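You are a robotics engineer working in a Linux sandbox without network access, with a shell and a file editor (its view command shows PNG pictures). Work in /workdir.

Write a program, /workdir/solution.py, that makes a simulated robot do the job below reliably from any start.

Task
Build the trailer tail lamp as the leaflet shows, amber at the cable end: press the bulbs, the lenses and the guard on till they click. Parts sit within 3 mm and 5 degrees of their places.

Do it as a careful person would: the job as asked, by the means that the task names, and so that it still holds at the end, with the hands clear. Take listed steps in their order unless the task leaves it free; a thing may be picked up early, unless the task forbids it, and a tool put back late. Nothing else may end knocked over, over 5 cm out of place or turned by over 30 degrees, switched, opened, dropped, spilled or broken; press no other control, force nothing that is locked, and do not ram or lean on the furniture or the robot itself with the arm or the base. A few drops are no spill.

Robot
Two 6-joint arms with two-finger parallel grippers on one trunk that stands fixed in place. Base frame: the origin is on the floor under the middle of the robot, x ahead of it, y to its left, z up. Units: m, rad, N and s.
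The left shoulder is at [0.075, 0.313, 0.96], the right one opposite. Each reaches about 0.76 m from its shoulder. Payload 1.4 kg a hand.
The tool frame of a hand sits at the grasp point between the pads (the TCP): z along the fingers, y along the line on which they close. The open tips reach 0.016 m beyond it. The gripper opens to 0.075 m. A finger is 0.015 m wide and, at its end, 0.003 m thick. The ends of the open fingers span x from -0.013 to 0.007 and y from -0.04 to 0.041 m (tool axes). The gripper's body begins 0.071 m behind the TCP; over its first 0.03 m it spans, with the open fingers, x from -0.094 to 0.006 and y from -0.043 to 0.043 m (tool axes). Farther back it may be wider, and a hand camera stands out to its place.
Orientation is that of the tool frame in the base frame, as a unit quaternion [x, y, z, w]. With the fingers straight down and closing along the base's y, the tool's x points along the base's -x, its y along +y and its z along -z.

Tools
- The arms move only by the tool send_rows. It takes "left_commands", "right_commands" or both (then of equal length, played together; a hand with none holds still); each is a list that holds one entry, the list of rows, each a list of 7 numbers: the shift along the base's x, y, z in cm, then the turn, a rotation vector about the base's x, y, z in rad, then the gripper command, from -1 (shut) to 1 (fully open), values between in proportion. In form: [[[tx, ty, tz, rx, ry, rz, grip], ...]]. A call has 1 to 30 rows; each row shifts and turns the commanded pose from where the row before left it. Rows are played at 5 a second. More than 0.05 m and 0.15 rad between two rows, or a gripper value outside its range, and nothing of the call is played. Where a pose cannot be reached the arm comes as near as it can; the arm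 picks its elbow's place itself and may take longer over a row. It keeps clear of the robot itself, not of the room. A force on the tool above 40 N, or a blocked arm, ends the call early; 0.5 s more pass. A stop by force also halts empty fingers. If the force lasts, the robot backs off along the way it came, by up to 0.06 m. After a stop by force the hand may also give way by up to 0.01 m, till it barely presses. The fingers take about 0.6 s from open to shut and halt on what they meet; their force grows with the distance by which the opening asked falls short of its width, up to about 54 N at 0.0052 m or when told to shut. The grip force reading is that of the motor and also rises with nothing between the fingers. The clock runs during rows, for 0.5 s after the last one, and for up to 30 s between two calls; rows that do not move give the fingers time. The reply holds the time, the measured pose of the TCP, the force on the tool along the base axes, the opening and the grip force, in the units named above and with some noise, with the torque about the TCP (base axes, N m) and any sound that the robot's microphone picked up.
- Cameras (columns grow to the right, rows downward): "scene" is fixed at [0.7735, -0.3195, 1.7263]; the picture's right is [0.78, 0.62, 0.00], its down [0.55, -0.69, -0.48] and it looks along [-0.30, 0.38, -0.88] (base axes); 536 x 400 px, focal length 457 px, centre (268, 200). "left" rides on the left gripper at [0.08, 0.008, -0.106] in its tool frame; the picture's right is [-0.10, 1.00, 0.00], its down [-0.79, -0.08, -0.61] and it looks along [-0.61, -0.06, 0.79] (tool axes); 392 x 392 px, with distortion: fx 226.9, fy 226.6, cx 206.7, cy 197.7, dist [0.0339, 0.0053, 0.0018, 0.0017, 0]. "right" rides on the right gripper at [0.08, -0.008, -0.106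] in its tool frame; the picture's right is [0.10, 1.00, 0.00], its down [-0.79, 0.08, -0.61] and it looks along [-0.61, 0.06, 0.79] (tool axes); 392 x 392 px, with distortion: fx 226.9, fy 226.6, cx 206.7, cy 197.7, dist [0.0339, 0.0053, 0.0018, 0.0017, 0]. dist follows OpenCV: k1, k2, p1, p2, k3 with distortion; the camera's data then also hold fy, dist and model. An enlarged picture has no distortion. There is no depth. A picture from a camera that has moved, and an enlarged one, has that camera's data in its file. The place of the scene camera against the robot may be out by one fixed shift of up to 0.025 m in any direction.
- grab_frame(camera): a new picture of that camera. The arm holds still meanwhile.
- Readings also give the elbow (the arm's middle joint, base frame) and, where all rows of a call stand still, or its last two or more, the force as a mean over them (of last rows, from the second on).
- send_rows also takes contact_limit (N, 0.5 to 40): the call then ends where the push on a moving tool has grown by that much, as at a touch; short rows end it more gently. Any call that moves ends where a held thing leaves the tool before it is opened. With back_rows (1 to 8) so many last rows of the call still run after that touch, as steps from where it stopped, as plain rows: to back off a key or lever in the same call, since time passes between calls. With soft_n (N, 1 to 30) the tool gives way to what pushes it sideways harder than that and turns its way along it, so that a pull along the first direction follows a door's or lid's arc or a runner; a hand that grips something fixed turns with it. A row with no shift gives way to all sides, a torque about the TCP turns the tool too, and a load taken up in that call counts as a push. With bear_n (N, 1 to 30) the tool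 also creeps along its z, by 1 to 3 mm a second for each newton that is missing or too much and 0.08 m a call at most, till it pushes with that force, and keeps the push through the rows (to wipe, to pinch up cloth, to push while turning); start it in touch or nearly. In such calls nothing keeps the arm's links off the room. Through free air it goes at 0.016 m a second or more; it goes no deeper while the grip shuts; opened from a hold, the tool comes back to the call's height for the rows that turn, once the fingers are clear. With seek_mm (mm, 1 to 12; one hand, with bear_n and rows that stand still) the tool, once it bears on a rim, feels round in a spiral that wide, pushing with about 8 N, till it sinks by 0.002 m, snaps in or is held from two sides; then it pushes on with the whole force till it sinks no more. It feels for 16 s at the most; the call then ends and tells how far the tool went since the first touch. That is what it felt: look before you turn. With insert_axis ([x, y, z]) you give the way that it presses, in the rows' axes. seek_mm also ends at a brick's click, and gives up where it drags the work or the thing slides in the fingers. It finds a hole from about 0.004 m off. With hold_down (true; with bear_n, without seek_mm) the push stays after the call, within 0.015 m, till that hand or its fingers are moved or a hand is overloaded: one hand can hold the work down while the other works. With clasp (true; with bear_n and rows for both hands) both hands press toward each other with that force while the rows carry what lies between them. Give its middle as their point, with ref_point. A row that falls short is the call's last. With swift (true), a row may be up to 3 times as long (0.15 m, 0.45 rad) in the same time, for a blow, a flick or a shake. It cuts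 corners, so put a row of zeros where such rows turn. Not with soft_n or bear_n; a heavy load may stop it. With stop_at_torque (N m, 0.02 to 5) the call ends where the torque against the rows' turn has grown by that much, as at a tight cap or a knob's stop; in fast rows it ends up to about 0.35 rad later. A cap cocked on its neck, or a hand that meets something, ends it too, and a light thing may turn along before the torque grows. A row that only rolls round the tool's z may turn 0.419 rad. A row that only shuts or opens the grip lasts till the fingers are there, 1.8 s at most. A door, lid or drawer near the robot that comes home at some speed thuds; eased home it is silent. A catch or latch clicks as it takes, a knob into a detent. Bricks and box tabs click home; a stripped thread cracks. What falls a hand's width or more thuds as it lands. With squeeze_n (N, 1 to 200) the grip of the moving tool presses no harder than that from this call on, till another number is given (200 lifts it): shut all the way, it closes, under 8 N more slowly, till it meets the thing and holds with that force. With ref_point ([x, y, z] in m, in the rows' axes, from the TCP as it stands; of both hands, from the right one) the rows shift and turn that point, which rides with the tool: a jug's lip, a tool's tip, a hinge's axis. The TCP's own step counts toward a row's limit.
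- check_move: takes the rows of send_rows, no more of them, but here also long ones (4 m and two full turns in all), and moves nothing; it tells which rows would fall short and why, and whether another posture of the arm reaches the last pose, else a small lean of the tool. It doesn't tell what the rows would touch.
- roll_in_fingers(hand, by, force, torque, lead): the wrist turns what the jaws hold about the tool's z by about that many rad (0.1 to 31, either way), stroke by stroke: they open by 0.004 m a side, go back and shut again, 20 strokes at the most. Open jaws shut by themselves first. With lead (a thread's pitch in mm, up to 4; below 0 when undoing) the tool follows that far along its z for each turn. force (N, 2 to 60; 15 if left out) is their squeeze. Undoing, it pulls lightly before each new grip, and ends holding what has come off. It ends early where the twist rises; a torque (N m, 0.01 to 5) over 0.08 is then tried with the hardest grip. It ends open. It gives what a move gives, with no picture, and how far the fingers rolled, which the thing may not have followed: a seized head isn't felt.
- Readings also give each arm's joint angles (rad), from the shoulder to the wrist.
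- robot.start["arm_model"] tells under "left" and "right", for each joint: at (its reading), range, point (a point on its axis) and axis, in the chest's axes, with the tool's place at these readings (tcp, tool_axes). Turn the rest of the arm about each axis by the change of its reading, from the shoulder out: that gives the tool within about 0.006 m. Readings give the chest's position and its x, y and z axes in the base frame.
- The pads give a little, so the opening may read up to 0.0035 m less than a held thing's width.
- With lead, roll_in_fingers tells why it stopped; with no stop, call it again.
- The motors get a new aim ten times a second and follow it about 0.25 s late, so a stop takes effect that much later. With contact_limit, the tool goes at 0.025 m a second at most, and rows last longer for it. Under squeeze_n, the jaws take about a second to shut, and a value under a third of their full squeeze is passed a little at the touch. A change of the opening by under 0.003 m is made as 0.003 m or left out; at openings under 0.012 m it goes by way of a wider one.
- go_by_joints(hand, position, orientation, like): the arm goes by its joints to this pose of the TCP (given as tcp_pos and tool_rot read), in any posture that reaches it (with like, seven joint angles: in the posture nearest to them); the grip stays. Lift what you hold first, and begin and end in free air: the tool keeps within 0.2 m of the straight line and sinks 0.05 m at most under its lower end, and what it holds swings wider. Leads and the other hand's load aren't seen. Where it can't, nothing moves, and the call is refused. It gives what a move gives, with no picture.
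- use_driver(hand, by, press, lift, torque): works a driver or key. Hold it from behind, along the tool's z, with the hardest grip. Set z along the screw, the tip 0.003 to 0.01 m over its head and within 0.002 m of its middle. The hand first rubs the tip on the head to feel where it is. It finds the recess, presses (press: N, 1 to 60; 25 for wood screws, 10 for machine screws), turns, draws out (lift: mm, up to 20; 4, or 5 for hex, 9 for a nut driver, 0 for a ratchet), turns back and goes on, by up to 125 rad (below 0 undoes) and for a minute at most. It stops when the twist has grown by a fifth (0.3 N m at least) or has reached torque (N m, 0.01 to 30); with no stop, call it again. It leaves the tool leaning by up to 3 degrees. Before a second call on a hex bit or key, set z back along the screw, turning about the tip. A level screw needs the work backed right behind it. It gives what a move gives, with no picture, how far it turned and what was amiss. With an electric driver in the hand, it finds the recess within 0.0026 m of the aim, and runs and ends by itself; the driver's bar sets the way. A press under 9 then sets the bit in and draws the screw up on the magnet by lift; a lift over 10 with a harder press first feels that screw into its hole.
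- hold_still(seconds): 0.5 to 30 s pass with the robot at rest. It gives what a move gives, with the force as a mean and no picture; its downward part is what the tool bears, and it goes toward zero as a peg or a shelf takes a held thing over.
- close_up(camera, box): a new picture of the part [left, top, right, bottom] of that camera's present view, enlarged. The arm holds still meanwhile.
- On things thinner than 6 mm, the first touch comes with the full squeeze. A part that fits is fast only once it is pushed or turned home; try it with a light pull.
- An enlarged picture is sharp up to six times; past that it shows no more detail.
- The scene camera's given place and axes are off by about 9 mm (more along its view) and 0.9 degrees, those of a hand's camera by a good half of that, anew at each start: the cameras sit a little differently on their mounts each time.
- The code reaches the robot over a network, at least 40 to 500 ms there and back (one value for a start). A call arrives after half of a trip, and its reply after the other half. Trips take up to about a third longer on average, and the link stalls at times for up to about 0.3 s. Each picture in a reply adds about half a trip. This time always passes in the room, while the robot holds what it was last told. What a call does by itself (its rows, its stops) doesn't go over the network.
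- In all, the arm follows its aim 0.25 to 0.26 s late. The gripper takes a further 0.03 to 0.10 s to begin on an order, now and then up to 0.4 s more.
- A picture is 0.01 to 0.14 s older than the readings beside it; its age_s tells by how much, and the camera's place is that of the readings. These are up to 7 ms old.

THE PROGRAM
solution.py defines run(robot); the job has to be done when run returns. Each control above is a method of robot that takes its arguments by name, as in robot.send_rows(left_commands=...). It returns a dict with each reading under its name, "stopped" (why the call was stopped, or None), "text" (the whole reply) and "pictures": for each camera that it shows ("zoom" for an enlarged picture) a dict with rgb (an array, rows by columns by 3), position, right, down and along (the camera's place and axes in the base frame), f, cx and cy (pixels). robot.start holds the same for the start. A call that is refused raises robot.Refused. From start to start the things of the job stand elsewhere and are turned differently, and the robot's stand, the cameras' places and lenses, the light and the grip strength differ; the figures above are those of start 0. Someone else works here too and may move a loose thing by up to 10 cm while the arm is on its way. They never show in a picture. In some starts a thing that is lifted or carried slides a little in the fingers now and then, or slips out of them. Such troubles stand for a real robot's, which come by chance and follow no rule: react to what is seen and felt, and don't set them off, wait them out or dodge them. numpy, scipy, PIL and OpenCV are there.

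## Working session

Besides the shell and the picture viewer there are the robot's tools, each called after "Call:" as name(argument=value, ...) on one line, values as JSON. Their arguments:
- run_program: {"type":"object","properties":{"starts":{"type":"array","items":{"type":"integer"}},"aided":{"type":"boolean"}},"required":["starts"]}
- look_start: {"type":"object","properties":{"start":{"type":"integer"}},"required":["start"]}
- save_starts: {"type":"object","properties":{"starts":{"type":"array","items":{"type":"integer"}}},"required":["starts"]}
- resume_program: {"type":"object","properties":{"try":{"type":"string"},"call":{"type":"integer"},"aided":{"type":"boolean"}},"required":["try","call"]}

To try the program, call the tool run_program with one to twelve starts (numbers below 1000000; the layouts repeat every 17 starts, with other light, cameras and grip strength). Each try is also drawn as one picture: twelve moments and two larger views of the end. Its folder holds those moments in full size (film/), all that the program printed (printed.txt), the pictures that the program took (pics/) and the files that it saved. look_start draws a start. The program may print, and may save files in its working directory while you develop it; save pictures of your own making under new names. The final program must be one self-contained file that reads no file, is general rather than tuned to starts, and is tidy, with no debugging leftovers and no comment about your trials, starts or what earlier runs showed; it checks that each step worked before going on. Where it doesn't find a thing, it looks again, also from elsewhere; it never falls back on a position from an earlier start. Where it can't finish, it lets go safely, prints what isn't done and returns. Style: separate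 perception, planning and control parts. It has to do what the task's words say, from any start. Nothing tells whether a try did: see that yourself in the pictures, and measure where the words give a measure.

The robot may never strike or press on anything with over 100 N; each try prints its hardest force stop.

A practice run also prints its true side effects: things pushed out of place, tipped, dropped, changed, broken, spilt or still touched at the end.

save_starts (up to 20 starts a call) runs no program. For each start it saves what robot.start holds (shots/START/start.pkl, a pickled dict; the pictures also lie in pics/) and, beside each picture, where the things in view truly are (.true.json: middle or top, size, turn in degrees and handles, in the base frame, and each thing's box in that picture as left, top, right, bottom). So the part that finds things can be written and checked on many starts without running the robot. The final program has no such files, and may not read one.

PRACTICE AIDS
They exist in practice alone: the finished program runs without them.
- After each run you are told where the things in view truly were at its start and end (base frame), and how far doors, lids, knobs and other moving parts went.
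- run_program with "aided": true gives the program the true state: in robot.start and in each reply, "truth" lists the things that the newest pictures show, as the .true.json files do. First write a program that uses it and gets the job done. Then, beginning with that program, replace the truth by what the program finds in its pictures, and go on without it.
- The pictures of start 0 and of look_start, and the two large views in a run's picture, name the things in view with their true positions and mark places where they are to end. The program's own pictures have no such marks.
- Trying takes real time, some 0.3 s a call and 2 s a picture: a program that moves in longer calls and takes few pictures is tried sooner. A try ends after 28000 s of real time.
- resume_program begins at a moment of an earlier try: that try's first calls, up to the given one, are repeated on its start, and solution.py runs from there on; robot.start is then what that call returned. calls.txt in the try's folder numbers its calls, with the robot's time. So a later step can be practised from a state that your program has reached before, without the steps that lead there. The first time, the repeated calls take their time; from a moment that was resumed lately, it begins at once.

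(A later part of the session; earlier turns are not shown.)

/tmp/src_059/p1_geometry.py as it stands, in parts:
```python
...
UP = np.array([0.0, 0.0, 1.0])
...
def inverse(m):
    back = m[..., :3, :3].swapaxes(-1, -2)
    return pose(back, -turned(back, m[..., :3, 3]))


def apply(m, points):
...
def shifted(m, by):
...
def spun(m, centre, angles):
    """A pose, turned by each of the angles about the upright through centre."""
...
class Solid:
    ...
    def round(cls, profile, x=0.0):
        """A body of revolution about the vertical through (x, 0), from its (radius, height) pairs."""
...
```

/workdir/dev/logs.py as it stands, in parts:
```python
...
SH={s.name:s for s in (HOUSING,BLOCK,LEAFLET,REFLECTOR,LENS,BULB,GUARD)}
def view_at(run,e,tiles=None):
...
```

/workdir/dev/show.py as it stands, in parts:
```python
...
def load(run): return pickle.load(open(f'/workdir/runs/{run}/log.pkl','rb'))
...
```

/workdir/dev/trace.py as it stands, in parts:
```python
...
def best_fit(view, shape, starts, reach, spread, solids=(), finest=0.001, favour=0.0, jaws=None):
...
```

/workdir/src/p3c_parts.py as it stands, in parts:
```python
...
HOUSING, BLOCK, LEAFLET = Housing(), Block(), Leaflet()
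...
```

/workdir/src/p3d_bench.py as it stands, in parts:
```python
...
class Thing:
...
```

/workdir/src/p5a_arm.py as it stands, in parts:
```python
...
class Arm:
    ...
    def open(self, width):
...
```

```bash
cd /workdir/dev; export OMP_NUM_THREADS=1; python3 sh.py 063_start133 2 0.8 174 180 192 458; cat > h2.py <<'E'
from logs import *
import re
runs=sorted(map(os.path.basename,glob.glob('/workdir/runs/%s_*'%sys.argv[1])))
for run in runs:
    L=load(run)
    sb=[int(l.split()[0]) for l in open(f'/workdir/runs/{run}/trace.txt') if 'did not go' in l or 'TAKE BACK' in l]
    for e in L:
        if 'search' in e or e['shape']!='housing' or len(e['starts'])!=1: continue
        bad=any(0<=s-e['call']<=16 for s in sb)
        if e['support']>0.7 and not bad: continue
        v=view_at(run,e)
        if v is None: continue
        sol=[s for n,m in e['things'] if n!='housing' for s in Thing(SH[n],m).solids]
        if e['held']:
            nx=next(x for x in L if x['call']>e['call'] and 'search' not in x)
            if nx['shape']!='housing': sol+=Thing(SH[nx['shape']],nx['fit']).solids
        m=e['starts'][0];sp=[0.005]*3+[0.02]*3
        f0=best_fit(v,HOUSING,[m],0.012,sp,sol)
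        c=e['tcp'][:3,3]*(1,1,0)+(0,0,.76)
        fs=[best_fit(v,HOUSING,spun(shifted(m,dz*UP),c,np.array([a])),0.012,sp,sol) for dz in(-.004,0,.004) for a in(-.025,0,.025)]
        f=max(fs,key=lambda f:f.support)
        p=apply(inverse(m),c)
        print(run[-3:],e['call'],'BAD' if bad else '   ','tilt %3d'%np.degrees(np.arcsin(-e['tcp'][2,0])),'sup %.2f q %.2f -> %.2f %.2f'%(f0.support,f0.quality,f.support,f.quality),((apply(f0.pose,p)-c)*1000).round(1),((apply(f.pose,p)-apply(f0.pose,p))*1000).round(1),flush=True)
E
(python3 h2.py 063 > /tmp/a.txt &) ; python3 h2.py 059 > /tmp/b.txt; sleep 15; cat /tmp/a.txt /tmp/b.txt
```

```text
129 40     tilt  45 sup 0.12 q 0.09 -> 0.13 0.09 [2.1 8.2 8.1] [ 6.3 -3.5  1.5]
129 40     tilt  45 sup 0.19 q 0.15 -> 0.19 0.16 [ -4.2   7.4 -15.6] [ 0.1 -0.3  5.7]
129 40     tilt  45 sup 0.19 q 0.13 -> 0.24 0.16 [ 5.6 -5.4  1.5] [-0.3  1.2 -3.6]
129 40     tilt  45 sup 0.15 q 0.10 -> 0.16 0.10 [ 1.7  3.8 -0.9] [  0.3 -12.9 -11. ]
129 40     tilt  45 sup 0.17 q 0.12 -> 0.18 0.12 [-2.9 -4.2 -0.3] [ 5.2 -3.1 15.5]
129 40     tilt  45 sup 0.12 q 0.09 -> 0.15 0.10 [ 8.4  8.9 -1.9] [ -0.7 -10.   -0.8]
129 40     tilt  45 sup 0.45 q 0.40 -> 0.45 0.40 [ 1.8  1.2 -0.8] [ 0.3  0.5 -0.3]
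129 40     tilt  45 sup 0.11 q 0.08 -> 0.12 0.08 [ 4.  -5.2  0.5] [ 6.5 -2.3 -8.8]
129 40     tilt  45 sup 0.15 q 0.11 -> 0.16 0.11 [-5.9 -2.7 -1.5] [ 8.5 16.8 14.8]
129 40     tilt  45 sup 0.66 q 0.60 -> 0.66 0.60 [ 0.7  0.9 -0.8] [ 0.2  0.2 -0.1]
129 40     tilt  45 sup 0.11 q 0.07 -> 0.13 0.09 [-11.7 -12.6   4.5] [ -1.2  13.5 -14.6]
129 40     tilt  45 sup 0.14 q 0.10 -> 0.18 0.12 [10.2 -2.6  6.2] [3.  3.1 4.4]
129 40     tilt  45 sup 0.67 q 0.61 -> 0.67 0.61 [ 0.3  0.  -0.1] [ 0.4  0.1 -0.3]
129 40     tilt  45 sup 0.13 q 0.09 -> 0.15 0.09 [-11.8 -12.    2.8] [ -2.5  17.8 -10.1]
129 40     tilt  45 sup 0.14 q 0.12 -> 0.18 0.12 [ 1.4 -2.3 -1.8] [13.1 -1.9  6.8]
129 40     tilt  45 sup 0.16 q 0.12 -> 0.18 0.13 [ 9.7 -5.1  4.4] [ 0.1 -0.8 -0.3]
129 40     tilt  45 sup 0.15 q 0.10 -> 0.15 0.09 [-3.  -9.2  6.7] [ 8.2 16.3 -1.4]
129 40     tilt  45 sup 0.18 q 0.15 -> 0.22 0.17 [-5.8  6.9 -7.9] [ 2.1  0.1 -1. ]
129 40     tilt  45 sup 0.18 q 0.16 -> 0.22 0.19 [-11.    6.7  -4.8] [-1.7  1.9 -0.3]
129 40     tilt  45 sup 0.50 q 0.45 -> 0.51 0.45 [-0.9 -1.   1.1] [ 0.5  0.1 -0.4]
129 68     tilt  32 sup 0.15 q 0.11 -> 0.32 0.31 [  2.1 -10.3   6.4] [-10.1  -5.   19. ]
129 68     tilt  32 sup 0.22 q 0.22 -> 0.23 0.22 [-2.6  7.2 -1. ] [-1.6  0.6  1.5]
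129 68     tilt  32 sup 0.13 q 0.12 -> 0.16 0.16 [ 3.2 -0.6  0.6] [-2.8  1.  -1.2]
129 68     tilt  32 sup 0.11 q 0.09 -> 0.20 0.19 [ -6.    0.2 -11.5] [20.6 -1.7 26.9]
129 68     tilt  32 sup 0.10 q 0.08 -> 0.13 0.11 [-10.9   0.8 -11. ] [14.3 -2.  27.7]
129 68     tilt  32 sup 0.10 q 0.06 -> 0.15 0.10 [-2.1  8.5 -3.1] [  5.7 -11.5  17.9]
129 68     tilt  32 sup 0.10 q 0.08 -> 0.16 0.12 [ 6.8 -5.   4.8] [ -1.3   1.3 -18.3]
129 68     tilt  32 sup 0.47 q 0.44 -> 0.48 0.44 [0.1 0.6 1.4] [ 0.3 -0.1 -0.4]
129 68     tilt  32 sup 0.16 q 0.12 -> 0.21 0.20 [ 0.4 -8.7  9.6] [-1.1 -9.   4.2]
129 68     tilt  32 sup 0.21 q 0.20 -> 0.22 0.21 [ 6.5  6.6 -3.3] [0.5 1.4 0.1]
129 68     tilt  32 sup 0.14 q 0.13 -> 0.20 0.18 [ 0.7  2.4 -2.2] [-2.1  4.  -1.5]
129 68     tilt  32 sup 0.18 q 0.14 -> 0.23 0.17 [-11.1  -6.    8.6] [ 6.   6.5 -8.7]
129 68     tilt  32 sup 0.12 q 0.08 -> 0.14 0.08 [ -6.3  -0.6 -11.6] [ 7.  -5.4 26.3]
129 68     tilt  32 sup 0.13 q 0.09 -> 0.16 0.11 [-0.4  0.8 -0.4] [11.8 -3.4 -0.9]
129 68     tilt  32 sup 0.09 q 0.06 -> 0.14 0.08 [-10.   -3.2   4.3] [ 6.9 -0.4 11.3]
129 68     tilt  32 sup 0.12 q 0.08 -> 0.14 0.10 [ -1.9   1.4 -11.2] [ 9.6 -7.1 16.5]
129 68     tilt  32 sup 0.55 q 0.51 -> 0.58 0.52 [ 0.  -0.1  0.1] [ 1.2  0.3 -0.1]
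129 68     tilt  32 sup 0.27 q 0.26 -> 0.28 0.26 [ 7.  12.5 -1.7] [ 1.  -1.  -1.7]
129 68     tilt  32 sup 0.13 q 0.10 -> 0.18 0.16 [-9.8 -5.7  8.2] [-6.7 -5.1 -5.1]
129 68     tilt  32 sup 0.17 q 0.14 -> 0.19 0.15 [-9.4 -3.7  1.6] [5.8 1.7 0. ]
129 68     tilt  32 sup 0.21 q 0.17 -> 0.21 0.15 [-0.2  1.6 -2.4] [-10.7  -0.6   8.8]
129 68     tilt  32 sup 0.19 q 0.14 -> 0.25 0.18 [ 2.4 -6.3  7. ] [-14.5  12.5  -5.2]
129 68     tilt  32 sup 0.12 q 0.09 -> 0.18 0.13 [ 2.7 -3.1  2.9] [-5.7  8.  -2.8]
129 68     tilt  32 sup 0.10 q 0.07 -> 0.14 0.09 [ 3.   5.3 -0.1] [-11.5  -3.9 -10.5]
129 68     tilt  32 sup 0.13 q 0.10 -> 0.14 0.12 [  0.5 -10.5   7.4] [ 4.2  2.7 -1.8]
129 68     tilt  32 sup 0.11 q 0.09 -> 0.13 0.10 [-2.7  1.2  3. ] [ 2.3 -0.6 -1.9]
129 68     tilt  32 sup 0.13 q 0.09 -> 0.13 0.09 [-6.9 -0.9  6.1] [2.4 2.5 0.9]
129 68     tilt  32 sup 0.49 q 0.46 -> 0.50 0.46 [0.  0.7 0. ] [ 0.2 -0.2 -0.3]
129 68     tilt  32 sup 0.22 q 0.22 -> 0.24 0.23 [ 6.5  9.9 -3.6] [-2.3  1.3  3.3]
129 68     tilt  32 sup 0.17 q 0.16 -> 0.21 0.18 [ -9.9 -14.    1.3] [3.9 4.7 2.1]
129 68     tilt  32 sup 0.17 q 0.15 -> 0.19 0.16 [ 6.6  3.9 -1.2] [ 2.6 -1.5 -1. ]
129 68     tilt  32 sup 0.27 q 0.19 -> 0.27 0.19 [-11.8   4.3   0.9] [0. 0. 0.]
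129 68     tilt  32 sup 0.23 q 0.15 -> 0.23 0.15 [-5.1 -1.7  4.8] [0. 0. 0.]
129 68     tilt  32 sup 0.09 q 0.08 -> 0.10 0.08 [ 4. -0.  2.] [ 5.  -1.5 -2.3]
129 68     tilt  32 sup 0.08 q 0.05 -> 0.11 0.07 [-0.4  4.6 -5.1] [-4.1 -2.6 -7.6]
129 68     tilt  32 sup 0.11 q 0.08 -> 0.16 0.12 [-10.3  -1.   -0.4] [18.6 -3.2 14.2]
129 68     tilt  32 sup 0.14 q 0.10 -> 0.14 0.10 [-8.7  3.4 -6.7] [0. 0. 0.]
129 68     tilt  32 sup 0.10 q 0.07 -> 0.14 0.09 [-2.6 -0.1 10.3] [-1.6  0.8  1. ]
129 68     tilt  32 sup 0.36 q 0.32 -> 0.36 0.33 [0.5 2.  0. ] [ 2.1 -0.1 -0.6]
129 230     tilt  50 sup 0.66 q 0.53 -> 0.66 0.53 [-0.1  1.2 -0.3] [ 0. -0. -0.]
129 319 BAD tilt  55 sup 0.58 q 0.30 -> 0.65 0.32 [-1.9 -1.7  0.3] [ 0.4  0.3 -0.9]
129 330     tilt  54 sup 0.68 q 0.52 -> 0.68 0.52 [-0.8  2.2 -0.6] [-0. -0.  0.]
130 40     tilt -21 sup 0.07 q 0.06 -> 0.09 0.06 [-12.1  -6.5  -6.7] [ 5.2 18.3  2.1]
130 40     tilt -21 sup 0.10 q 0.07 -> 0.14 0.10 [ 0.8  3.2 -9. ] [-4.8 -2.5 -3.1]
130 40     tilt -21 sup 0.16 q 0.12 -> 0.16 0.12 [ 4.8  2.1 -2.8] [0. 0. 0.]
130 40     tilt -21 sup 0.08 q 0.05 -> 0.11 0.06 [-10.9   9.3   3.1] [ 7.5 -3.1  9.5]
130 40     tilt -21 sup 0.06 q 0.04 -> 0.06 0.04 [-8.9 -8.7 -9.7] [-0.2  2.  -2. ]
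130 40     tilt -21 sup 0.10 q 0.07 -> 0.12 0.08 [-11.3  -0.6  -1.9] [ 1.  -0.3 -4.6]
130 40     tilt -21 sup 0.10 q 0.08 -> 0.12 0.09 [-3.9 -2.7 11. ] [ 3.8 -0.9 -2. ]
130 40     tilt -21 sup 0.11 q 0.08 -> 0.11 0.08 [ 0.6 -1.   1.5] [-0.   0.3 -0. ]
130 40     tilt -21 sup 0.09 q 0.07 -> 0.11 0.08 [ -9.   -6.7 -11.6] [-0.4 -0.8  1.1]
130 40     tilt -21 sup 0.11 q 0.07 -> 0.11 0.07 [ 1.5 -2.5  0.7] [0. 0. 0.]
130 40     tilt -21 sup 0.14 q 0.10 -> 0.15 0.11 [ 1.9 11.2 -2.2] [ 1.2  1.1 -1.2]
130 40     tilt -21 sup 0.13 q 0.09 -> 0.15 0.10 [ 1.3 -6.8 -8.7] [-0.6  4.   9.9]
130 40     tilt -21 sup 0.06 q 0.04 -> 0.10 0.06 [5.9 1.9 1.3] [-14.5   3.8 -12.8]
130 40     tilt -21 sup 0.11 q 0.09 -> 0.15 0.12 [ 7.1 -6.5  0.7] [ 0.1  0.6 -3.7]
130 40     tilt -21 sup 0.10 q 0.07 -> 0.10 0.08 [-4.8 -1.6 -6.1] [ 7.7 -2.9 19.7]
130 40     tilt -21 sup 0.08 q 0.05 -> 0.10 0.06 [-5.6  0.6 -3.9] [-3.  -6.4 -4.1]
130 40     tilt -21 sup 0.14 q 0.11 -> 0.16 0.12 [ 2.4  0.8 15.2] [-1.4 -0.9  0.8]
130 40     tilt -21 sup 0.06 q 0.03 -> 0.08 0.05 [-8.5 -2.4  6.2] [  4.9   4.5 -12.1]
130 40     tilt -21 sup 0.64 q 0.63 -> 0.65 0.63 [-0.1  0.2  0.4] [ 0.  0. -0.]
130 68     tilt  33 sup 0.18 q 0.18 -> 0.19 0.18 [ 0.9 -5.6 -8. ] [ 0.4 -0.2 -0.4]
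130 68     tilt  33 sup 0.21 q 0.18 -> 0.22 0.19 [-16.1 -10.4   7.6] [-0.5  0.1  0.4]
130 68     tilt  33 sup 0.24 q 0.20 -> 0.24 0.20 [-4.5  0.3  3.4] [0. 0. 0.]
130 68     tilt  33 sup 0.22 q 0.18 -> 0.22 0.18 [7.1 1.8 4.2] [-0.3 -1.  -0.1]
130 68     tilt  33 sup 0.17 q 0.11 -> 0.21 0.14 [-3.9  2.6 -2.6] [18.   0.5 -2. ]
130 68     tilt  33 sup 0.14 q 0.10 -> 0.16 0.10 [10.6 -3.4 -4.5] [-4.8 -3.8  9.2]
130 68     tilt  33 sup 0.16 q 0.15 -> 0.16 0.15 [ 1.9 -6.1 -8.8] [0. 0. 0.]
130 68     tilt  33 sup 0.11 q 0.09 -> 0.18 0.15 [3.4 6.7 8. ] [-12.2 -19.2  -6.9]
130 68     tilt  33 sup 0.21 q 0.15 -> 0.22 0.17 [ 9.9  4.1 14. ] [-13.8  -5.2 -11.3]
130 68     tilt  33 sup 0.17 q 0.13 -> 0.22 0.16 [ 7.1 -0.6  2.7] [ 0.5 -0.3 -0.2]
130 68     tilt  33 sup 0.17 q 0.12 -> 0.17 0.12 [-3.6  4.  -2.7] [-0.1  2.   0.7]
130 68     tilt  33 sup 0.13 q 0.09 -> 0.16 0.11 [-7.   1.4 -2.3] [-4.5 -0.5  1.6]
130 68     tilt  33 sup 0.10 q 0.08 -> 0.15 0.11 [ 0.3  2.3 -3.8] [-0.  -4.1 19. ]
130 68     tilt  33 sup 0.11 q 0.08 -> 0.13 0.09 [ 2.5  7.  -3.8] [ 0.4 -0.8 -1. ]
130 68     tilt  33 sup 0.20 q 0.15 -> 0.22 0.16 [5.  3.1 3.9] [ 0.4  0.1 -2.2]
130 68     tilt  33 sup 0.17 q 0.15 -> 0.18 0.15 [-16.    0.5  -1.9] [-0.3  0.3  0.3]
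130 68     tilt  33 sup 0.17 q 0.11 -> 0.20 0.13 [ 6.9  7.  -6.8] [ 3.2 -9.8 13.6]
130 68     tilt  33 sup 0.18 q 0.14 -> 0.21 0.14 [ 5.3  2.1 -4.8] [-13.5   1.2  17.9]
130 68     tilt  33 sup 0.25 q 0.17 -> 0.25 0.17 [-10.2   6.4  -0.9] [0. 0. 0.]
130 68     tilt  33 sup 0.18 q 0.13 -> 0.18 0.13 [-9.8  2.2 -5.6] [0. 0. 0.]
130 68     tilt  33 sup 0.14 q 0.10 -> 0.15 0.11 [-5.5  3.2  1. ] [15.6 -5.4 -3.5]
130 68     tilt  33 sup 0.11 q 0.07 -> 0.20 0.14 [ 3.9  5.  -5.7] [ 2.3 -1.  17.6]
130 68     tilt  33 sup 0.11 q 0.08 -> 0.14 0.11 [-7.6 -7.3 -0.9] [ 6.9 15.7 -9.3]
130 68     tilt  33 sup 0.23 q 0.17 -> 0.24 0.18 [5.6 3.7 1.6] [-0.7 -0.6 -0.2]
130 68     tilt  33 sup 0.10 q 0.07 -> 0.14 0.10 [-1.6  0.4 -5.5] [0.1 0.6 6.4]
130 68     tilt  33 sup 0.10 q 0.08 -> 0.14 0.09 [ -5.4   3.  -10.9] [15.9 -1.6 19.5]
130 68     tilt  33 sup 0.24 q 0.20 -> 0.26 0.21 [ 3.4  4.  -1. ] [ 0.3  3.4 -2.2]
130 68     tilt  33 sup 0.18 q 0.14 -> 0.25 0.18 [ 3.9  3.6 -6.3] [-7.5 -2.1 20.7]
130 68     tilt  33 sup 0.26 q 0.19 -> 0.26 0.19 [-11.1   4.5  -2.9] [0. 0. 0.]
130 68     tilt  33 sup 0.11 q 0.07 -> 0.14 0.10 [12.4  1.5 -8.1] [-21.1   0.6  -1.6]
130 68     tilt  33 sup 0.13 q 0.08 -> 0.17 0.10 [ 5.  -3.5  7.5] [-19.9   4.6 -10.6]
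130 68     tilt  33 sup 0.57 q 0.50 -> 0.57 0.50 [-0.1 -1.5 -0.7] [ 0.2 -0.1 -0.1]
130 202     tilt  48 sup 0.69 q 0.22 -> 0.71 0.22 [ 0.5 -0.1 -0.3] [ 0.2 -0.4 -0. ]
130 324 BAD tilt  55 sup 0.59 q 0.28 -> 0.67 0.33 [-2.1 -1.   0.5] [-1.2  4.7  2.8]
130 336     tilt  54 sup 0.60 q 0.37 -> 0.61 0.37 [-0.4  0.8 -0.5] [-0.2 -0.1  0.2]
131 38     tilt -24 sup 0.15 q 0.10 -> 0.16 0.10 [ 0.7  6.2 -3.1] [-0.1 -0.1 -0.8]
131 38     tilt -24 sup 0.16 q 0.10 -> 0.18 0.10 [-3.5  6.2 -8.9] [6.3 0.7 6.6]
131 38     tilt -24 sup 0.20 q 0.13 -> 0.23 0.18 [ 2.1  2.8 -5. ] [-9.  -3.3 -2.1]
131 38     tilt -24 sup 0.06 q 0.05 -> 0.13 0.09 [ 4.3 -3.1  5.8] [ -7.7  -5.  -13.6]
131 38     tilt -24 sup 0.11 q 0.08 -> 0.12 0.08 [13.4 -2.3  6.2] [-23.    0.8  -5.4]
131 38     tilt -24 sup 0.10 q 0.08 -> 0.16 0.12 [ 4.4 -4.2 -1.4] [ 7.  10.5 14.1]
131 38     tilt -24 sup 0.08 q 0.06 -> 0.12 0.09 [ 4.7 -3.9  2.6] [-13.   10.6  -5.6]
131 38     tilt -24 sup 0.63 q 0.64 -> 0.63 0.64 [ 0.  -0.  -0.3] [-0.  -0.  -0.1]
131 38     tilt -24 sup 0.14 q 0.09 -> 0.15 0.10 [ 0.1  6.3 -3.6] [ 0.2 -0.3 -1.2]
131 38     tilt -24 sup 0.17 q 0.12 -> 0.18 0.13 [10.   0.7 11.6] [  2.8   2.  -24.8]
131 38     tilt -24 sup 0.19 q 0.12 -> 0.21 0.15 [ 1.7  2.8 -5.1] [-8.6 -4.6 -1.2]
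131 38     tilt -24 sup 0.12 q 0.08 -> 0.15 0.09 [12.5 -2.5  3.9] [-14.  -11.7   1.6]
131 38     tilt -24 sup 0.12 q 0.08 -> 0.13 0.09 [-9.6  8.1 -5.8] [ 0.4  0.3 -0.3]
131 38     tilt -24 sup 0.09 q 0.06 -> 0.10 0.08 [-12.   -5.2   2.4] [-0.   4.2  1.4]
131 38     tilt -24 sup 0.15 q 0.10 -> 0.16 0.10 [ -0.1   2.5 -11. ] [-7.7 -2.   7.1]
131 38     tilt -24 sup 0.19 q 0.11 -> 0.21 0.13 [-2.6 -2.2  5.9] [  3.2   1.2 -10.9]
131 38     tilt -24 sup 0.18 q 0.12 -> 0.20 0.13 [2.2 2.4 5.9] [-0.3  1.2 -3.1]
131 38     tilt -24 sup 0.10 q 0.06 -> 0.11 0.07 [-1.4  2.7 -8.6] [-2.5  7.4 -0.7]
131 38     tilt -24 sup 0.13 q 0.08 -> 0.13 0.08 [-4.4 -8.7  2.5] [0. 0. 0.]
131 38     tilt -24 sup 0.14 q 0.10 -> 0.14 0.09 [-10.    8.1  -6.4] [ 5.7 -0.6 -4.8]
131 38     tilt -24 sup 0.06 q 0.05 -> 0.08 0.06 [-13.8  -5.4  -2. ] [-2.2  0.3  7.2]
131 38     tilt -24 sup 0.21 q 0.13 -> 0.21 0.13 [-0.3 -3.5 -0.3] [-0.6 -0.9 -0.3]
131 38     tilt -24 sup 0.08 q 0.05 -> 0.16 0.11 [-6.4 -0.6 -3.5] [ 10.    5.5 -15.2]
131 38     tilt -24 sup 0.19 q 0.11 -> 0.23 0.14 [-5.  -4.   4.3] [ 4.   3.  -0.4]
131 38     tilt -24 sup 0.16 q 0.10 -> 0.21 0.14 [-1.7  3.1 -3.5] [3.6 1.4 9.4]
131 38     tilt -24 sup 0.12 q 0.08 -> 0.17 0.12 [2.9 2.4 2.5] [-1.1  1.4 -2.4]
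131 38     tilt -24 sup 0.12 q 0.08 -> 0.16 0.10 [-8.1  1.  -4.5] [-0.8 -3.9 -5.1]
131 38     tilt -24 sup 0.14 q 0.09 -> 0.14 0.09 [ 6.8 -7.4 11.2] [0. 0. 0.]
131 38     tilt -24 sup 0.15 q 0.10 -> 0.15 0.10 [ 0.3 -5.  -8.4] [ 0.  0. -0.]
131 67     tilt -22 sup 0.09 q 0.06 -> 0.10 0.07 [-3.5 -0.3 -4.5] [5.7 0.9 0.8]
131 67     tilt -22 sup 0.03 q 0.02 -> 0.04 0.03 [-2.3  0.5  4.6] [ 0.   1.  -3.4]
131 67     tilt -22 sup 0.13 q 0.10 -> 0.17 0.13 [-5.5 -1.8 -4.9] [-1.1  0.5 -2.1]
131 67     tilt -22 sup 0.15 q 0.10 -> 0.17 0.11 [-1.8  5.4 -1.5] [2.4 1.7 5.6]
131 67     tilt -22 sup 0.20 q 0.13 -> 0.22 0.13 [-4.9 -3.2  4. ] [11.   9.9 -0.8]
131 67     tilt -22 sup 0.18 q 0.07 -> 0.32 0.13 [ 5.  -7.9 -2.5] [-16.9 -10.5  -3.6]
131 67     tilt -22 sup 0.05 q 0.05 -> 0.09 0.07 [-1.2 -1.6 -2.3] [-0.1  1.8  4.3]
131 67     tilt -22 sup 0.09 q 0.06 -> 0.09 0.07 [ 2.3 -0.3  1. ] [7.6 4.7 9.8]
131 67     tilt -22 sup 0.16 q 0.13 -> 0.20 0.13 [-4.6 -3.6 -2.7] [-1.   2.  15.1]
131 67     tilt -22 sup 0.14 q 0.10 -> 0.16 0.11 [-2.4  4.9 -0.8] [-3.7 -2.4 -1.4]
131 67     tilt -22 sup 0.19 q 0.13 -> 0.21 0.13 [-3.1 -4.   2.1] [7.8 7.7 4. ]
131 67     tilt -22 sup 0.35 q 0.32 -> 0.43 0.35 [-4.  -4.1  3.9] [-1.9 -0.2  3.2]
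131 67     tilt -22 sup 0.09 q 0.07 -> 0.13 0.08 [ -9.2   4.  -11.7] [15.9 -6.7 15.4]
131 67     tilt -22 sup 0.10 q 0.07 -> 0.13 0.10 [-8.6  1.6  0.7] [17.5  0.8 -0.1]
131 67     tilt -22 sup 0.16 q 0.10 -> 0.17 0.11 [-9.4 -5.6  7. ] [1.2 0.3 1. ]
131 67     tilt -22 sup 0.14 q 0.10 -> 0.14 0.10 [-10.3  -6.3   4. ] [ 0.1  0.9 -0.7]
131 67     tilt -22 sup 0.26 q 0.20 -> 0.26 0.21 [-2.2 -3.2  1.5] [ 1.2  0.3 -1.6]
131 67     tilt -22 sup 0.65 q 0.63 -> 0.65 0.63 [ 0.   0.  -0.3] [-0. -0.  0.]
131 67     tilt -22 sup 0.07 q 0.05 -> 0.10 0.07 [-0.5  3.5  0.2] [ 2.4 -4.7  3.4]
131 67     tilt -22 sup 0.11 q 0.08 -> 0.12 0.08 [-0.5 -3.  -3.4] [ 2.   6.4 12. ]
131 67     tilt -22 sup 0.11 q 0.08 -> 0.14 0.10 [-11.7   1.4  -9.7] [-0.1  5.9 -0.8]
131 67     tilt -22 sup 0.12 q 0.10 -> 0.17 0.11 [-8.5  0.5  1.2] [  5.5  -5.4 -12.2]
131 67     tilt -22 sup 0.18 q 0.13 -> 0.20 0.14 [-9.4 -5.3  6.7] [ 0.1 -1.2  1.1]
131 67     tilt -22 sup 0.12 q 0.09 -> 0.15 0.11 [-10.1  -5.6   2.9] [ 17.7   9.7 -22.5]
131 67     tilt -22 sup 0.21 q 0.17 -> 0.25 0.20 [-2.4 -3.5  1.7] [ 1.6  0.9 -0.5]
131 67     tilt -22 sup 0.56 q 0.54 -> 0.56 0.54 [-0.   0.1 -0.4] [ 0.   0.  -0.1]
131 329 BAD tilt  55 sup 0.65 q 0.28 -> 0.68 0.29 [-0.5 -0.5 -1. ] [ 0.1 -0.  -0. ]
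131 341     tilt  54 sup 0.67 q 0.31 -> 0.67 0.31 [-0.5  0.  -0.9] [0. 0. 0.]
131 482     tilt  31 sup 0.65 q 0.23 -> 0.69 0.24 [-1.3  1.2 -0.2] [-0.1  0.1 -0.2]
131 528     tilt  49 sup 0.67 q 0.30 -> 0.74 0.33 [-1.3 -0.4  0.9] [ 2.6 -3.7  3.7]
132 40     tilt  11 sup 0.12 q 0.07 -> 0.13 0.08 [8.3 3.2 3. ] [-10.9 -10.   -8.6]
132 40     tilt  11 sup 0.13 q 0.09 -> 0.13 0.10 [-8.1  3.9 -1.6] [-0.5 -2.2  3.1]
132 40     tilt  11 sup 0.14 q 0.10 -> 0.21 0.14 [-2.4  1.6  3.2] [-5.7 -0.4 -3.9]
132 40     tilt  11 sup 0.18 q 0.15 -> 0.19 0.15 [ 4.9 -1.4 -0. ] [-0.  -0.   0.1]
132 40     tilt  11 sup 0.17 q 0.11 -> 0.20 0.12 [ 8.9 -8.6  6.2] [ 0.5 -0.4  0.1]
132 40     tilt  11 sup 0.14 q 0.11 -> 0.19 0.13 [-5.   8.7 -6.1] [  9.8 -19.1   2.5]
< truncated lines 182-946 >
...-> 0.23 0.14 [5.5 6.1 1.3] [-1.8  3.3  1.2]
125 68     tilt  44 sup 0.17 q 0.12 -> 0.22 0.15 [4.3 2.1 3. ] [-0.3  5.7 -0.4]
125 68     tilt  44 sup 0.20 q 0.13 -> 0.25 0.15 [-13.4   0.6  -6. ] [10.7 -0.5 -2.1]
125 68     tilt  44 sup 0.20 q 0.13 -> 0.20 0.13 [-19.4   3.1  -2.6] [-0.4  0.9  0.4]
125 68     tilt  44 sup 0.20 q 0.15 -> 0.27 0.20 [20.5  2.4 -1. ] [-4.7  4.3  3.4]
125 68     tilt  44 sup 0.22 q 0.16 -> 0.28 0.20 [-4.8  2.   5.6] [10.7  6.2 -4.9]
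125 68     tilt  44 sup 0.17 q 0.14 -> 0.17 0.14 [ 0.4 -0.5  7. ] [0.8 0.3 0.7]
125 68     tilt  44 sup 0.18 q 0.11 -> 0.19 0.12 [ 5.2  3.1 -4.5] [-5.9 -2.8  5.3]
125 68     tilt  44 sup 0.43 q 0.33 -> 0.43 0.34 [0.3 0.2 1.9] [-0.5 -0.1  0.1]
125 203     tilt  41 sup 0.68 q 0.25 -> 0.70 0.26 [ 0.1 -0.8  0.4] [ 0. -0. -0.]
125 325     tilt  50 sup 0.55 q 0.28 -> 0.61 0.26 [-1.  -0.3  0.4] [ 0.6 -0.8 -1. ]
126 40     tilt -22 sup 0.09 q 0.06 -> 0.13 0.09 [-14.7  -3.6  -8.6] [28.6 10.1 10.1]
126 40     tilt -22 sup 0.12 q 0.07 -> 0.13 0.08 [ 7.5  1.1 10.4] [-1.2  8.6  8.2]
126 40     tilt -22 sup 0.17 q 0.12 -> 0.19 0.13 [-4.4  2.1 -2.7] [ 0.4 -2.6  0.5]
126 40     tilt -22 sup 0.08 q 0.06 -> 0.11 0.06 [-11.8   2.3  -7.4] [15.7 -3.8 16.1]
126 40     tilt -22 sup 0.13 q 0.08 -> 0.14 0.09 [-4.5 -8.3 -8.2] [ 3.3  2.9 -5.6]
126 40     tilt -22 sup 0.10 q 0.06 -> 0.10 0.07 [-9.3 -3.6 -3.3] [15.6 10.4  1.5]
126 40     tilt -22 sup 0.10 q 0.07 -> 0.10 0.08 [ 9.2 -7.4  1.8] [-5.6 15.7 -4.9]
126 40     tilt -22 sup 0.16 q 0.12 -> 0.22 0.15 [-5.6 -0.3 -0.3] [-3.4  1.3 -2.3]
126 40     tilt -22 sup 0.10 q 0.07 -> 0.16 0.10 [-5.5  3.4 -6.7] [ 3.6 -4.1 12.7]
126 40     tilt -22 sup 0.09 q 0.06 -> 0.12 0.08 [ -3.4  -8.8 -10.8] [14.5  4.8  4.9]
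126 40     tilt -22 sup 0.11 q 0.07 -> 0.11 0.08 [-5.1 -3.3  0.2] [ 1.4 -0.5 -2.6]
126 40     tilt -22 sup 0.10 q 0.08 -> 0.12 0.09 [-2.1 -2.7 -1.3] [-1.3  6.6  2.2]
126 40     tilt -22 sup 0.12 q 0.08 -> 0.15 0.10 [ 1.4  3.5 11.4] [ 4.  -4.2 -2. ]
126 40     tilt -22 sup 0.11 q 0.08 -> 0.11 0.08 [6.5 1.4 4.4] [ 2.3 -0.8 -2.3]
126 40     tilt -22 sup 0.12 q 0.09 -> 0.16 0.11 [ 0.8 -0.  10.6] [-1.1 -0.3 -0.7]
126 40     tilt -22 sup 0.66 q 0.65 -> 0.66 0.65 [ 0.   0.1 -0.5] [-0.   0.  -0.1]
126 40     tilt -22 sup 0.07 q 0.05 -> 0.08 0.06 [-8.4  3.1 -4.5] [-0.5  4.6  6.5]
126 40     tilt -22 sup 0.15 q 0.10 -> 0.15 0.10 [12.1 -1.7  9.2] [0. 0. 0.]
126 40     tilt -22 sup 0.16 q 0.12 -> 0.18 0.14 [ 0.6 -3.   6.7] [8.5 5.  9.6]
126 40     tilt -22 sup 0.09 q 0.07 -> 0.10 0.07 [ -5.4   2.5 -12.7] [ 0.4 -0.6  0. ]
126 40     tilt -22 sup 0.10 q 0.07 -> 0.11 0.08 [4.7 0.9 6.2] [ 4.2 -0.4 -4.3]
126 40     tilt -22 sup 0.14 q 0.12 -> 0.18 0.13 [-12.6   3.7 -10.6] [ 0.9 -0.  -1.4]
126 40     tilt -22 sup 0.57 q 0.55 -> 0.57 0.56 [ 0.   0.1 -0.8] [-0.   0.  -0.1]
126 67     tilt  32 sup 0.14 q 0.11 -> 0.17 0.12 [-1.2  6.4 -5.4] [ 2.4 -0.1 -2.2]
126 67     tilt  32 sup 0.14 q 0.11 -> 0.16 0.11 [ -3.   -5.1 -12.6] [ 4.4 -7.8 17.3]
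126 67     tilt  32 sup 0.16 q 0.12 -> 0.21 0.15 [5.1 3.5 0.3] [-5.4 -4.9  4.4]
126 67     tilt  32 sup 0.18 q 0.15 -> 0.21 0.16 [ 9.5 -1.3  7.8] [ 0.2 -1.  -0.5]
126 67     tilt  32 sup 0.14 q 0.11 -> 0.16 0.10 [ 10.7  -1.8 -11. ] [ 2.6  2.5 12.2]
126 67     tilt  32 sup 0.14 q 0.09 -> 0.17 0.11 [  4.4   2.7 -10.3] [-0.3 -1.8 -3.5]
126 67     tilt  32 sup 0.67 q 0.66 -> 0.68 0.66 [-0.1  0.2  0.1] [ 0.1 -0.1 -0.1]
126 67     tilt  32 sup 0.15 q 0.11 -> 0.15 0.11 [-0.5  6.2 -6.3] [0. 0. 0.]
126 67     tilt  32 sup 0.14 q 0.11 -> 0.16 0.12 [ -2.6  -5.1 -12.6] [-1.8 -7.  19.5]
126 67     tilt  32 sup 0.18 q 0.12 -> 0.20 0.13 [3.4 4.3 1.8] [-6.3 -7.2  0.8]
126 67     tilt  32 sup 0.20 q 0.14 -> 0.21 0.15 [ 8.6  3.  -6.1] [-8.9 -3.6 21.5]
126 67     tilt  32 sup 0.18 q 0.11 -> 0.18 0.12 [ 0.8 -3.1 -9.9] [10.8  3.5 -0.3]
126 67     tilt  32 sup 0.13 q 0.10 -> 0.17 0.11 [ 1.4 -5.6 11.7] [  4.   13.3 -13.3]
126 67     tilt  32 sup 0.15 q 0.11 -> 0.19 0.13 [ 1.4  0.9 10.7] [-7.  -4.   2.5]
126 67     tilt  32 sup 0.16 q 0.11 -> 0.21 0.14 [ 8.3  5.  -4.8] [-4.8 -7.6 14.6]
126 67     tilt  32 sup 0.19 q 0.13 -> 0.21 0.14 [2.2 1.  7.6] [-1.7  0.   1. ]
126 67     tilt  32 sup 0.27 q 0.21 -> 0.29 0.20 [-1.6  1.5  2.5] [0.8 1.4 0.1]
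126 67     tilt  32 sup 0.20 q 0.13 -> 0.24 0.16 [-0.2 -6.3  7.3] [  7.7  -0.2 -15.5]
126 67     tilt  32 sup 0.18 q 0.12 -> 0.19 0.12 [ 6.9  0.9 -2.6] [-3.6 -1.7 -0.5]
126 67     tilt  32 sup 0.13 q 0.09 -> 0.15 0.10 [-0.1  2.4 -2.5] [ 3.3 -1.9 -1.7]
126 67     tilt  32 sup 0.16 q 0.10 -> 0.16 0.10 [-1.6 -6.5  8.5] [0. 0. 0.]
126 67     tilt  32 sup 0.12 q 0.09 -> 0.17 0.11 [-2.2 -6.9 11.2] [ 11.1  14.6 -16.9]
126 67     tilt  32 sup 0.16 q 0.11 -> 0.19 0.13 [-3.   0.1 -5. ] [12.  -2.8 11.6]
126 67     tilt  32 sup 0.20 q 0.13 -> 0.25 0.17 [0.8 0.8 4.9] [7.8 5.4 9.4]
126 67     tilt  32 sup 0.15 q 0.09 -> 0.18 0.11 [-5.2 -4.  12.2] [ 8.   5.3 -8.1]
126 67     tilt  32 sup 0.27 q 0.22 -> 0.29 0.23 [-3.1 -2.   1.2] [7.2 1.7 1.9]
126 67     tilt  32 sup 0.22 q 0.14 -> 0.25 0.16 [-8.6  1.  -8.1] [-0.6 -1.5 -1.2]
126 67     tilt  32 sup 0.12 q 0.09 -> 0.17 0.12 [12.7 -0.1 -7.2] [-3.5 -1.5 -4.3]
126 67     tilt  32 sup 0.11 q 0.08 -> 0.14 0.08 [-0.4  2.8 -4.2] [ 2.6 -5.3 16. ]
126 67     tilt  32 sup 0.24 q 0.16 -> 0.26 0.20 [-6.5 -4.2  6.7] [-0.8 -0.9  7.3]
126 67     tilt  32 sup 0.56 q 0.52 -> 0.56 0.52 [ 0.5 -1.7 -0.8] [0. 0. 0.]
126 318     tilt  50 sup 0.59 q 0.31 -> 0.64 0.32 [-1.  -0.3  0.4] [ 0.4 -0.2 -0.8]
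126 509     tilt  50 sup 0.65 q 0.26 -> 0.70 0.27 [-0.3 -1.2  0.2] [ 0.1  1.2 -0.4]
127 40     tilt  34 sup 0.13 q 0.10 -> 0.13 0.10 [ 0.1 13.6 -3.6] [ 1.5 -2.5 -1.7]
127 40     tilt  34 sup 0.16 q 0.11 -> 0.18 0.14 [ -5.    1.2 -10.3] [-6.5  2.7  3.3]
127 40     tilt  34 sup 0.13 q 0.11 -> 0.19 0.16 [  6.4  -2.6 -12.8] [-25.5   1.3  -4.8]
127 40     tilt  34 sup 0.14 q 0.11 -> 0.15 0.11 [ -1.9 -12.2 -13.4] [ 1.   0.5 -2.3]
127 40     tilt  34 sup 0.12 q 0.08 -> 0.15 0.09 [ 1.9 -8.5  0.2] [-7.   1.9 -3.4]
127 40     tilt  34 sup 0.51 q 0.46 -> 0.51 0.46 [ 1.6  1.2 -0.6] [0. 0. 0.]
127 40     tilt  34 sup 0.14 q 0.11 -> 0.19 0.14 [ 4.2 -1.  -9.1] [-21.3  -1.   -9.5]
127 40     tilt  34 sup 0.10 q 0.08 -> 0.15 0.10 [8.4 2.8 1.8] [ 2.9 -9.  -4.8]
127 40     tilt  34 sup 0.15 q 0.11 -> 0.16 0.10 [18.5 11.3  5.1] [-28.3 -16.6 -11.7]
127 40     tilt  34 sup 0.16 q 0.11 -> 0.19 0.13 [ -0.4 -11.9  -0.9] [ 5.2 12.2  0.7]
127 40     tilt  34 sup 0.16 q 0.11 -> 0.19 0.13 [ -5.9   4.4 -10.9] [14.9  2.1  8.5]
127 40     tilt  34 sup 0.18 q 0.12 -> 0.18 0.13 [ 9.2 -2.1 -5.6] [4.9 1.3 1.5]
127 40     tilt  34 sup 0.19 q 0.15 -> 0.19 0.15 [ 9.5 -7.5 -4.3] [-0.9  0.9  0.2]
127 40     tilt  34 sup 0.16 q 0.11 -> 0.16 0.11 [-6.3 14.5  2.7] [0. 0. 0.]
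127 40     tilt  34 sup 0.13 q 0.10 -> 0.17 0.13 [ 7.2  5.4 -1.2] [-20.1  -3.   -2.4]
127 40     tilt  34 sup 0.69 q 0.66 -> 0.69 0.66 [-0.1 -0.2  0.2] [-0.1  0.   0.1]
127 40     tilt  34 sup 0.20 q 0.14 -> 0.21 0.14 [-2.7 -9.1  1.5] [-0.7  0.7  0.1]
127 40     tilt  34 sup 0.18 q 0.12 -> 0.19 0.13 [ 8.2  7.  -0. ] [ 2.  -0.9 -5.1]
127 40     tilt  34 sup 0.13 q 0.08 -> 0.22 0.15 [-7.6 -3.1 12.6] [14.7  1.6  6.5]
127 40     tilt  34 sup 0.21 q 0.18 -> 0.24 0.19 [ 8.5 -7.1 -4. ] [-0.3  0.8 -0.1]
127 40     tilt  34 sup 0.13 q 0.09 -> 0.16 0.11 [ 1.1  9.6 -0.2] [ 11.6 -14.6   1.2]
127 40     tilt  34 sup 0.16 q 0.11 -> 0.17 0.12 [-11.5   1.2   2. ] [ 8.  -6.9  5.6]
127 40     tilt  34 sup 0.55 q 0.52 -> 0.55 0.52 [-0.1 -0.3  0.3] [ 0.1 -0.  -0.1]
127 70     tilt -24 sup 0.17 q 0.12 -> 0.18 0.13 [ 4.8 -0.2  0.3] [-1.1  0.   0.9]
127 70     tilt -24 sup 0.19 q 0.13 -> 0.19 0.13 [4.3 5.2 2.2] [0. 0. 0.]
127 70     tilt -24 sup 0.07 q 0.06 -> 0.15 0.10 [0.4 3.2 7.4] [ -2.8  -4.9 -15.4]
127 70     tilt -24 sup 0.25 q 0.16 -> 0.25 0.16 [-1.  -4.8 -7.1] [0. 0. 0.]
127 70     tilt -24 sup 0.15 q 0.10 -> 0.16 0.10 [-0.1  1.4  6.4] [ 0.7  0.8 -0.8]
127 70     tilt -24 sup 0.07 q 0.05 -> 0.09 0.05 [-8.8  0.2 -8.2] [ 2.1 -1.7 -0.9]
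127 70     tilt -24 sup 0.22 q 0.14 -> 0.23 0.15 [-1.4 -3.5 -6.8] [-1.5 -0.   0. ]
127 70     tilt -24 sup 0.12 q 0.09 -> 0.14 0.09 [-0.5  1.5  1.2] [ 2.3  0.6 -0.7]
127 70     tilt -24 sup 0.11 q 0.07 -> 0.16 0.11 [ 6.3  2.4 11.6] [  0.2   0.9 -16.2]
127 70     tilt -24 sup 0.21 q 0.13 -> 0.22 0.14 [-3.3 -4.5 -8.1] [-0.7  2.7  9.2]
127 70     tilt -24 sup 0.12 q 0.08 -> 0.17 0.11 [ 1.3 -0.3 -6.8] [ 0.4  2.3 11.9]
127 70     tilt -24 sup 0.15 q 0.12 -> 0.15 0.12 [-5.5  2.4 -9.6] [-1.9 -0.2  1.6]
127 70     tilt -24 sup 0.22 q 0.14 -> 0.22 0.14 [1.2 0.  3.9] [-2.   1.5  3.3]
127 70     tilt -24 sup 0.17 q 0.12 -> 0.19 0.14 [6.6 1.4 9.1] [-6.3 -0.7  0.6]
127 70     tilt -24 sup 0.17 q 0.12 -> 0.23 0.16 [ 8.3  5.8 13.7] [-7.1 -4.4  0.3]
127 70     tilt -24 sup 0.19 q 0.13 -> 0.19 0.14 [-5.5  2.3 -8.8] [-2.3 -1.   2.5]
127 70     tilt -24 sup 0.24 q 0.17 -> 0.25 0.18 [ 0.2 -3.6  6.1] [-0.  -0.3  0. ]
127 70     tilt -24 sup 0.11 q 0.07 -> 0.14 0.09 [-12.8  -1.6  -0.8] [28.   2.2 -1.8]
127 70     tilt -24 sup 0.21 q 0.14 -> 0.22 0.16 [ -3.    2.6 -10. ] [16.8  0.7 23.2]
127 70     tilt -24 sup 0.65 q 0.64 -> 0.65 0.64 [ 0.   0.  -0.1] [ 0.  -0.  -0.1]
127 70     tilt -24 sup 0.12 q 0.09 -> 0.16 0.11 [10.5 -5.9  4.7] [-10.6   3.9   0.3]
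127 70     tilt -24 sup 0.16 q 0.11 -> 0.16 0.11 [-0.4  1.1  9.4] [0. 0. 0.]
127 70     tilt -24 sup 0.14 q 0.09 -> 0.14 0.09 [-3.3  3.   7.1] [0. 0. 0.]
127 70     tilt -24 sup 0.20 q 0.14 -> 0.20 0.15 [-6.2  2.1 -7.8] [-0.1  0.1  0.1]
127 70     tilt -24 sup 0.27 q 0.20 -> 0.27 0.20 [ 1.4 -3.6  5. ] [0. 0. 0.]
127 70     tilt -24 sup 0.11 q 0.08 -> 0.15 0.10 [ 3.9  7.8 -3.9] [ 1.4 -7.2  2.2]
127 70     tilt -24 sup 0.17 q 0.11 -> 0.17 0.11 [ -3.1   3.5 -10.3] [0. 0. 0.]
127 70     tilt -24 sup 0.45 q 0.44 -> 0.45 0.44 [ 0.   0.  -0.2] [ 0.  0. -0.]
127 183     tilt -19 sup 0.55 q 0.47 -> 0.58 0.48 [-0.3 -0.4  0.6] [-0.1 -0.  -0. ]
127 194     tilt -21 sup 0.59 q 0.55 -> 0.59 0.55 [-0.3  0.2  1.2] [-0. -0. -0.]
127 340     tilt  55 sup 0.63 q 0.27 -> 0.64 0.28 [-2.3 -0.6  0.4] [ 0. -0. -0.]
127 453     tilt  49 sup 0.64 q 0.28 -> 0.67 0.28 [-1.6  1.4  1.1] [-1.2  0.1  0.7]
128 40     tilt -23 sup 0.11 q 0.08 -> 0.13 0.09 [-10.9 -10.6   0.8] [10.8 18.7 -6.2]
128 40     tilt -23 sup 0.12 q 0.08 -> 0.17 0.11 [-10.3 -10.4  -5.9] [16.4 14.9 10. ]
128 40     tilt -23 sup 0.19 q 0.13 -> 0.20 0.15 [ -4.9   2.  -12.7] [ 1.  -1.7 -1.9]
128 40     tilt -23 sup 0.19 q 0.14 -> 0.22 0.17 [ 6.   0.4 -7.4] [ 4.5 -2.2 21.7]
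128 40     tilt -23 sup 0.08 q 0.06 -> 0.13 0.07 [-12.1  -3.1   2.2] [17.4  3.8 -8.2]
128 40     tilt -23 sup 0.15 q 0.10 -> 0.15 0.10 [ 0.2 -6.8  0.5] [0. 0. 0.]
128 40     tilt -23 sup 0.17 q 0.12 -> 0.17 0.12 [ 6.  -0.5 -1.8] [ 1.6  2.9 -3.1]
128 40     tilt -23 sup 0.13 q 0.08 -> 0.13 0.08 [-0.4  3.  11.9] [ 0.3  0.  -0.7]
128 40     tilt -23 sup 0.50 q 0.47 -> 0.50 0.48 [-0.  0. -0.] [-0. -0. -0.]
128 40     tilt -23 sup 0.15 q 0.10 -> 0.15 0.10 [6.  5.4 5.7] [0. 0. 0.]
128 40     tilt -23 sup 0.14 q 0.09 -> 0.18 0.12 [  7.1   4.7 -11.2] [-11.5  -3.9  -2.8]
128 40     tilt -23 sup 0.14 q 0.10 -> 0.24 0.17 [ 3.5  4.4 -5.7] [ 6.5 -5.1 21.5]
128 40     tilt -23 sup 0.11 q 0.07 -> 0.13 0.08 [-11.4  -4.    0.7] [ 2.  -0.5 -2.8]
128 40     tilt -23 sup 0.11 q 0.08 -> 0.18 0.11 [ 8.3 -1.7 -0.2] [-9.9 -2.5  8.6]
128 40     tilt -23 sup 0.16 q 0.11 -> 0.20 0.15 [-10.9   8.4   1.6] [29.7 -3.4 10.5]
128 40     tilt -23 sup 0.09 q 0.06 -> 0.09 0.06 [-6.3 10.3  1.5] [ 13.8 -19.9  -0.6]
128 40     tilt -23 sup 0.68 q 0.64 -> 0.69 0.64 [ 0.  -0.  -0.1] [ 0.  -0.  -0.1]
128 40     tilt -23 sup 0.16 q 0.10 -> 0.16 0.10 [10.2  3.   1.1] [ 0. -0.  0.]
128 40     tilt -23 sup 0.21 q 0.15 -> 0.23 0.17 [ 5.1 -1.9 -2.8] [-1.9 -0.   3.3]
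128 40     tilt -23 sup 0.14 q 0.09 -> 0.15 0.09 [  8.2 -10.5   4.3] [  2.6  10.1 -11.1]
128 40     tilt -23 sup 0.10 q 0.07 -> 0.15 0.09 [ 6.2 -2.7  9.8] [-11.    4.1 -15.2]
128 40     tilt -23 sup 0.07 q 0.04 -> 0.08 0.05 [-10.9  -0.9  -7.4] [17.8 10.7 -5.5]
128 40     tilt -23 sup 0.08 q 0.05 -> 0.10 0.06 [-0.9  0.2  5.7] [15.9  2.8 -2.5]
128 40     tilt -23 sup 0.26 q 0.19 -> 0.26 0.19 [ 9.1 -7.  -7.3] [-0.  -0.8 -0.3]
128 40     tilt -23 sup 0.09 q 0.06 -> 0.15 0.11 [10.5 -5.4 -0.9] [-9.9 -8.1 -5.6]
128 69     tilt  45 sup 0.16 q 0.12 -> 0.16 0.12 [ 4.1 -7.6 -7. ] [0. 0. 0.]
128 69     tilt  45 sup 0.00 q 0.00 -> 0.38 0.04 [ 0.  0. -0.] [ 2.3 -5.9 -6.3]
128 69     tilt  45 sup 0.17 q 0.11 -> 0.18 0.11 [-15.6   4.1  -3. ] [-1.3  0.9 -1.7]
128 69     tilt  45 sup 0.14 q 0.11 -> 0.15 0.11 [-5.3 -1.3 -0.7] [ 6.6 -0.7  7.6]
128 69     tilt  45 sup 0.24 q 0.16 -> 0.24 0.16 [ 2.9  2.1 -4.9] [-0. -0. -0.]
128 69     tilt  45 sup 0.16 q 0.11 -> 0.17 0.11 [-0.4 -0.6 -2.2] [ 0.8 -0.3 -3.8]
128 69     tilt  45 sup 0.52 q 0.40 -> 0.52 0.40 [ 1.6  2.4 -0.5] [-0.2  0.7 -0.4]
128 69     tilt  45 sup 0.14 q 0.11 -> 0.14 0.11 [-0.7 -9.  -0.8] [0. 0. 0.]
128 69     tilt  45 sup 0.17 q 0.12 -> 0.24 0.15 [-6.  -5.9 -2.4] [ 5.9  6.2 -5. ]
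128 69     tilt  45 sup 0.13 q 0.09 -> 0.16 0.11 [12.5  6.9 -0.1] [-12.1  -9.6   3.4]
128 69     tilt  45 sup 0.67 q 0.56 -> 0.68 0.56 [ 0.5  0.8 -0.1] [ 0.1  0.6 -0.4]
128 69     tilt  45 sup 0.18 q 0.13 -> 0.18 0.13 [5.9 6.5 9. ] [-0.7 -0.1  0.8]
128 69     tilt  45 sup 0.16 q 0.11 -> 0.22 0.15 [ 3.1 -9.9  2.8] [-2.  10.6  0.6]
128 69     tilt  45 sup 0.16 q 0.11 -> 0.17 0.14 [ 4.7 -6.5  1.4] [-19.7   9.7   4.5]
128 69     tilt  45 sup 0.14 q 0.11 -> 0.17 0.12 [-2.4  5.5 -4.4] [-1.3 -6.5  1.5]
128 69     tilt  45 sup 0.15 q 0.11 -> 0.15 0.10 [ 3.8  6.1 -1.4] [ -0.6 -15.3   1.1]
128 69     tilt  45 sup 0.66 q 0.60 -> 0.67 0.60 [-0.4  0.2 -0.3] [-0.5  1.  -0.8]
128 69     tilt  45 sup 0.12 q 0.10 -> 0.14 0.10 [ 0.2 -1.7  5.5] [ 4.1 13.8 -3. ]
128 69     tilt  45 sup 0.17 q 0.13 -> 0.20 0.13 [10.8  4.3 -0.6] [-4.  -4.3 14.7]
128 69     tilt  45 sup 0.17 q 0.11 -> 0.20 0.13 [16.7 -1.4 11.1] [-13.5  -7.4 -10.6]
128 69     tilt  45 sup 0.18 q 0.12 -> 0.19 0.12 [ 4.2 -6.7  2.1] [-15.4  14.1   0.3]
128 69     tilt  45 sup 0.14 q 0.11 -> 0.16 0.12 [12.4 -4.4  6.8] [-1.  -0.7  0.3]
128 69     tilt  45 sup 0.16 q 0.11 -> 0.18 0.14 [10.3 -3.1 -1.1] [-8.6  3.6 -7.9]
128 69     tilt  45 sup 0.12 q 0.10 -> 0.13 0.11 [12.   7.2  0.9] [0.  0.7 1.3]
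128 69     tilt  45 sup 0.15 q 0.10 -> 0.16 0.11 [ 4.1  6.2 -1.5] [-0.1  0.5  0.9]
128 69     tilt  45 sup 0.56 q 0.51 -> 0.57 0.51 [-0.4 -0.  -0.2] [-0.7  1.4 -1.3]
128 293 BAD tilt  55 sup 0.71 q 0.54 -> 0.73 0.56 [-1.4 -1.4 -0.6] [0.1 0.2 0.1]
128 305 BAD tilt  55 sup 0.71 q 0.49 -> 0.74 0.50 [-0.4  0.6 -1. ] [ 0.1  0.1 -0.4]
128 317     tilt  55 sup 0.58 q 0.35 -> 0.59 0.35 [ 0.4  1.  -0.7] [-0.1  0.   0. ]
128 459 BAD tilt  50 sup 0.75 q 0.15 -> 0.77 0.15 [-0.   1.7 -0.3] [-0.  -0.3  0.2]
128 471     tilt  50 sup 0.59 q 0.08 -> 0.66 0.08 [ 0.7 -0.1 -0.3] [-0.  -0.  -0.1]
128 610 BAD tilt  49 sup 0.56 q 0.33 -> 0.57 0.34 [ 2.5 -3.1  3.4] [-0.3  0.6 -0.5]
128 623 BAD tilt  50 sup 0.73 q 0.54 -> 0.73 0.54 [-3.   3.8 -0.9] [-0. -0.  0.]
128 687     tilt  33 sup 0.67 q 0.37 -> 0.68 0.37 [-0.   0.4  0.2] [-0.1 -0.   0. ]
```

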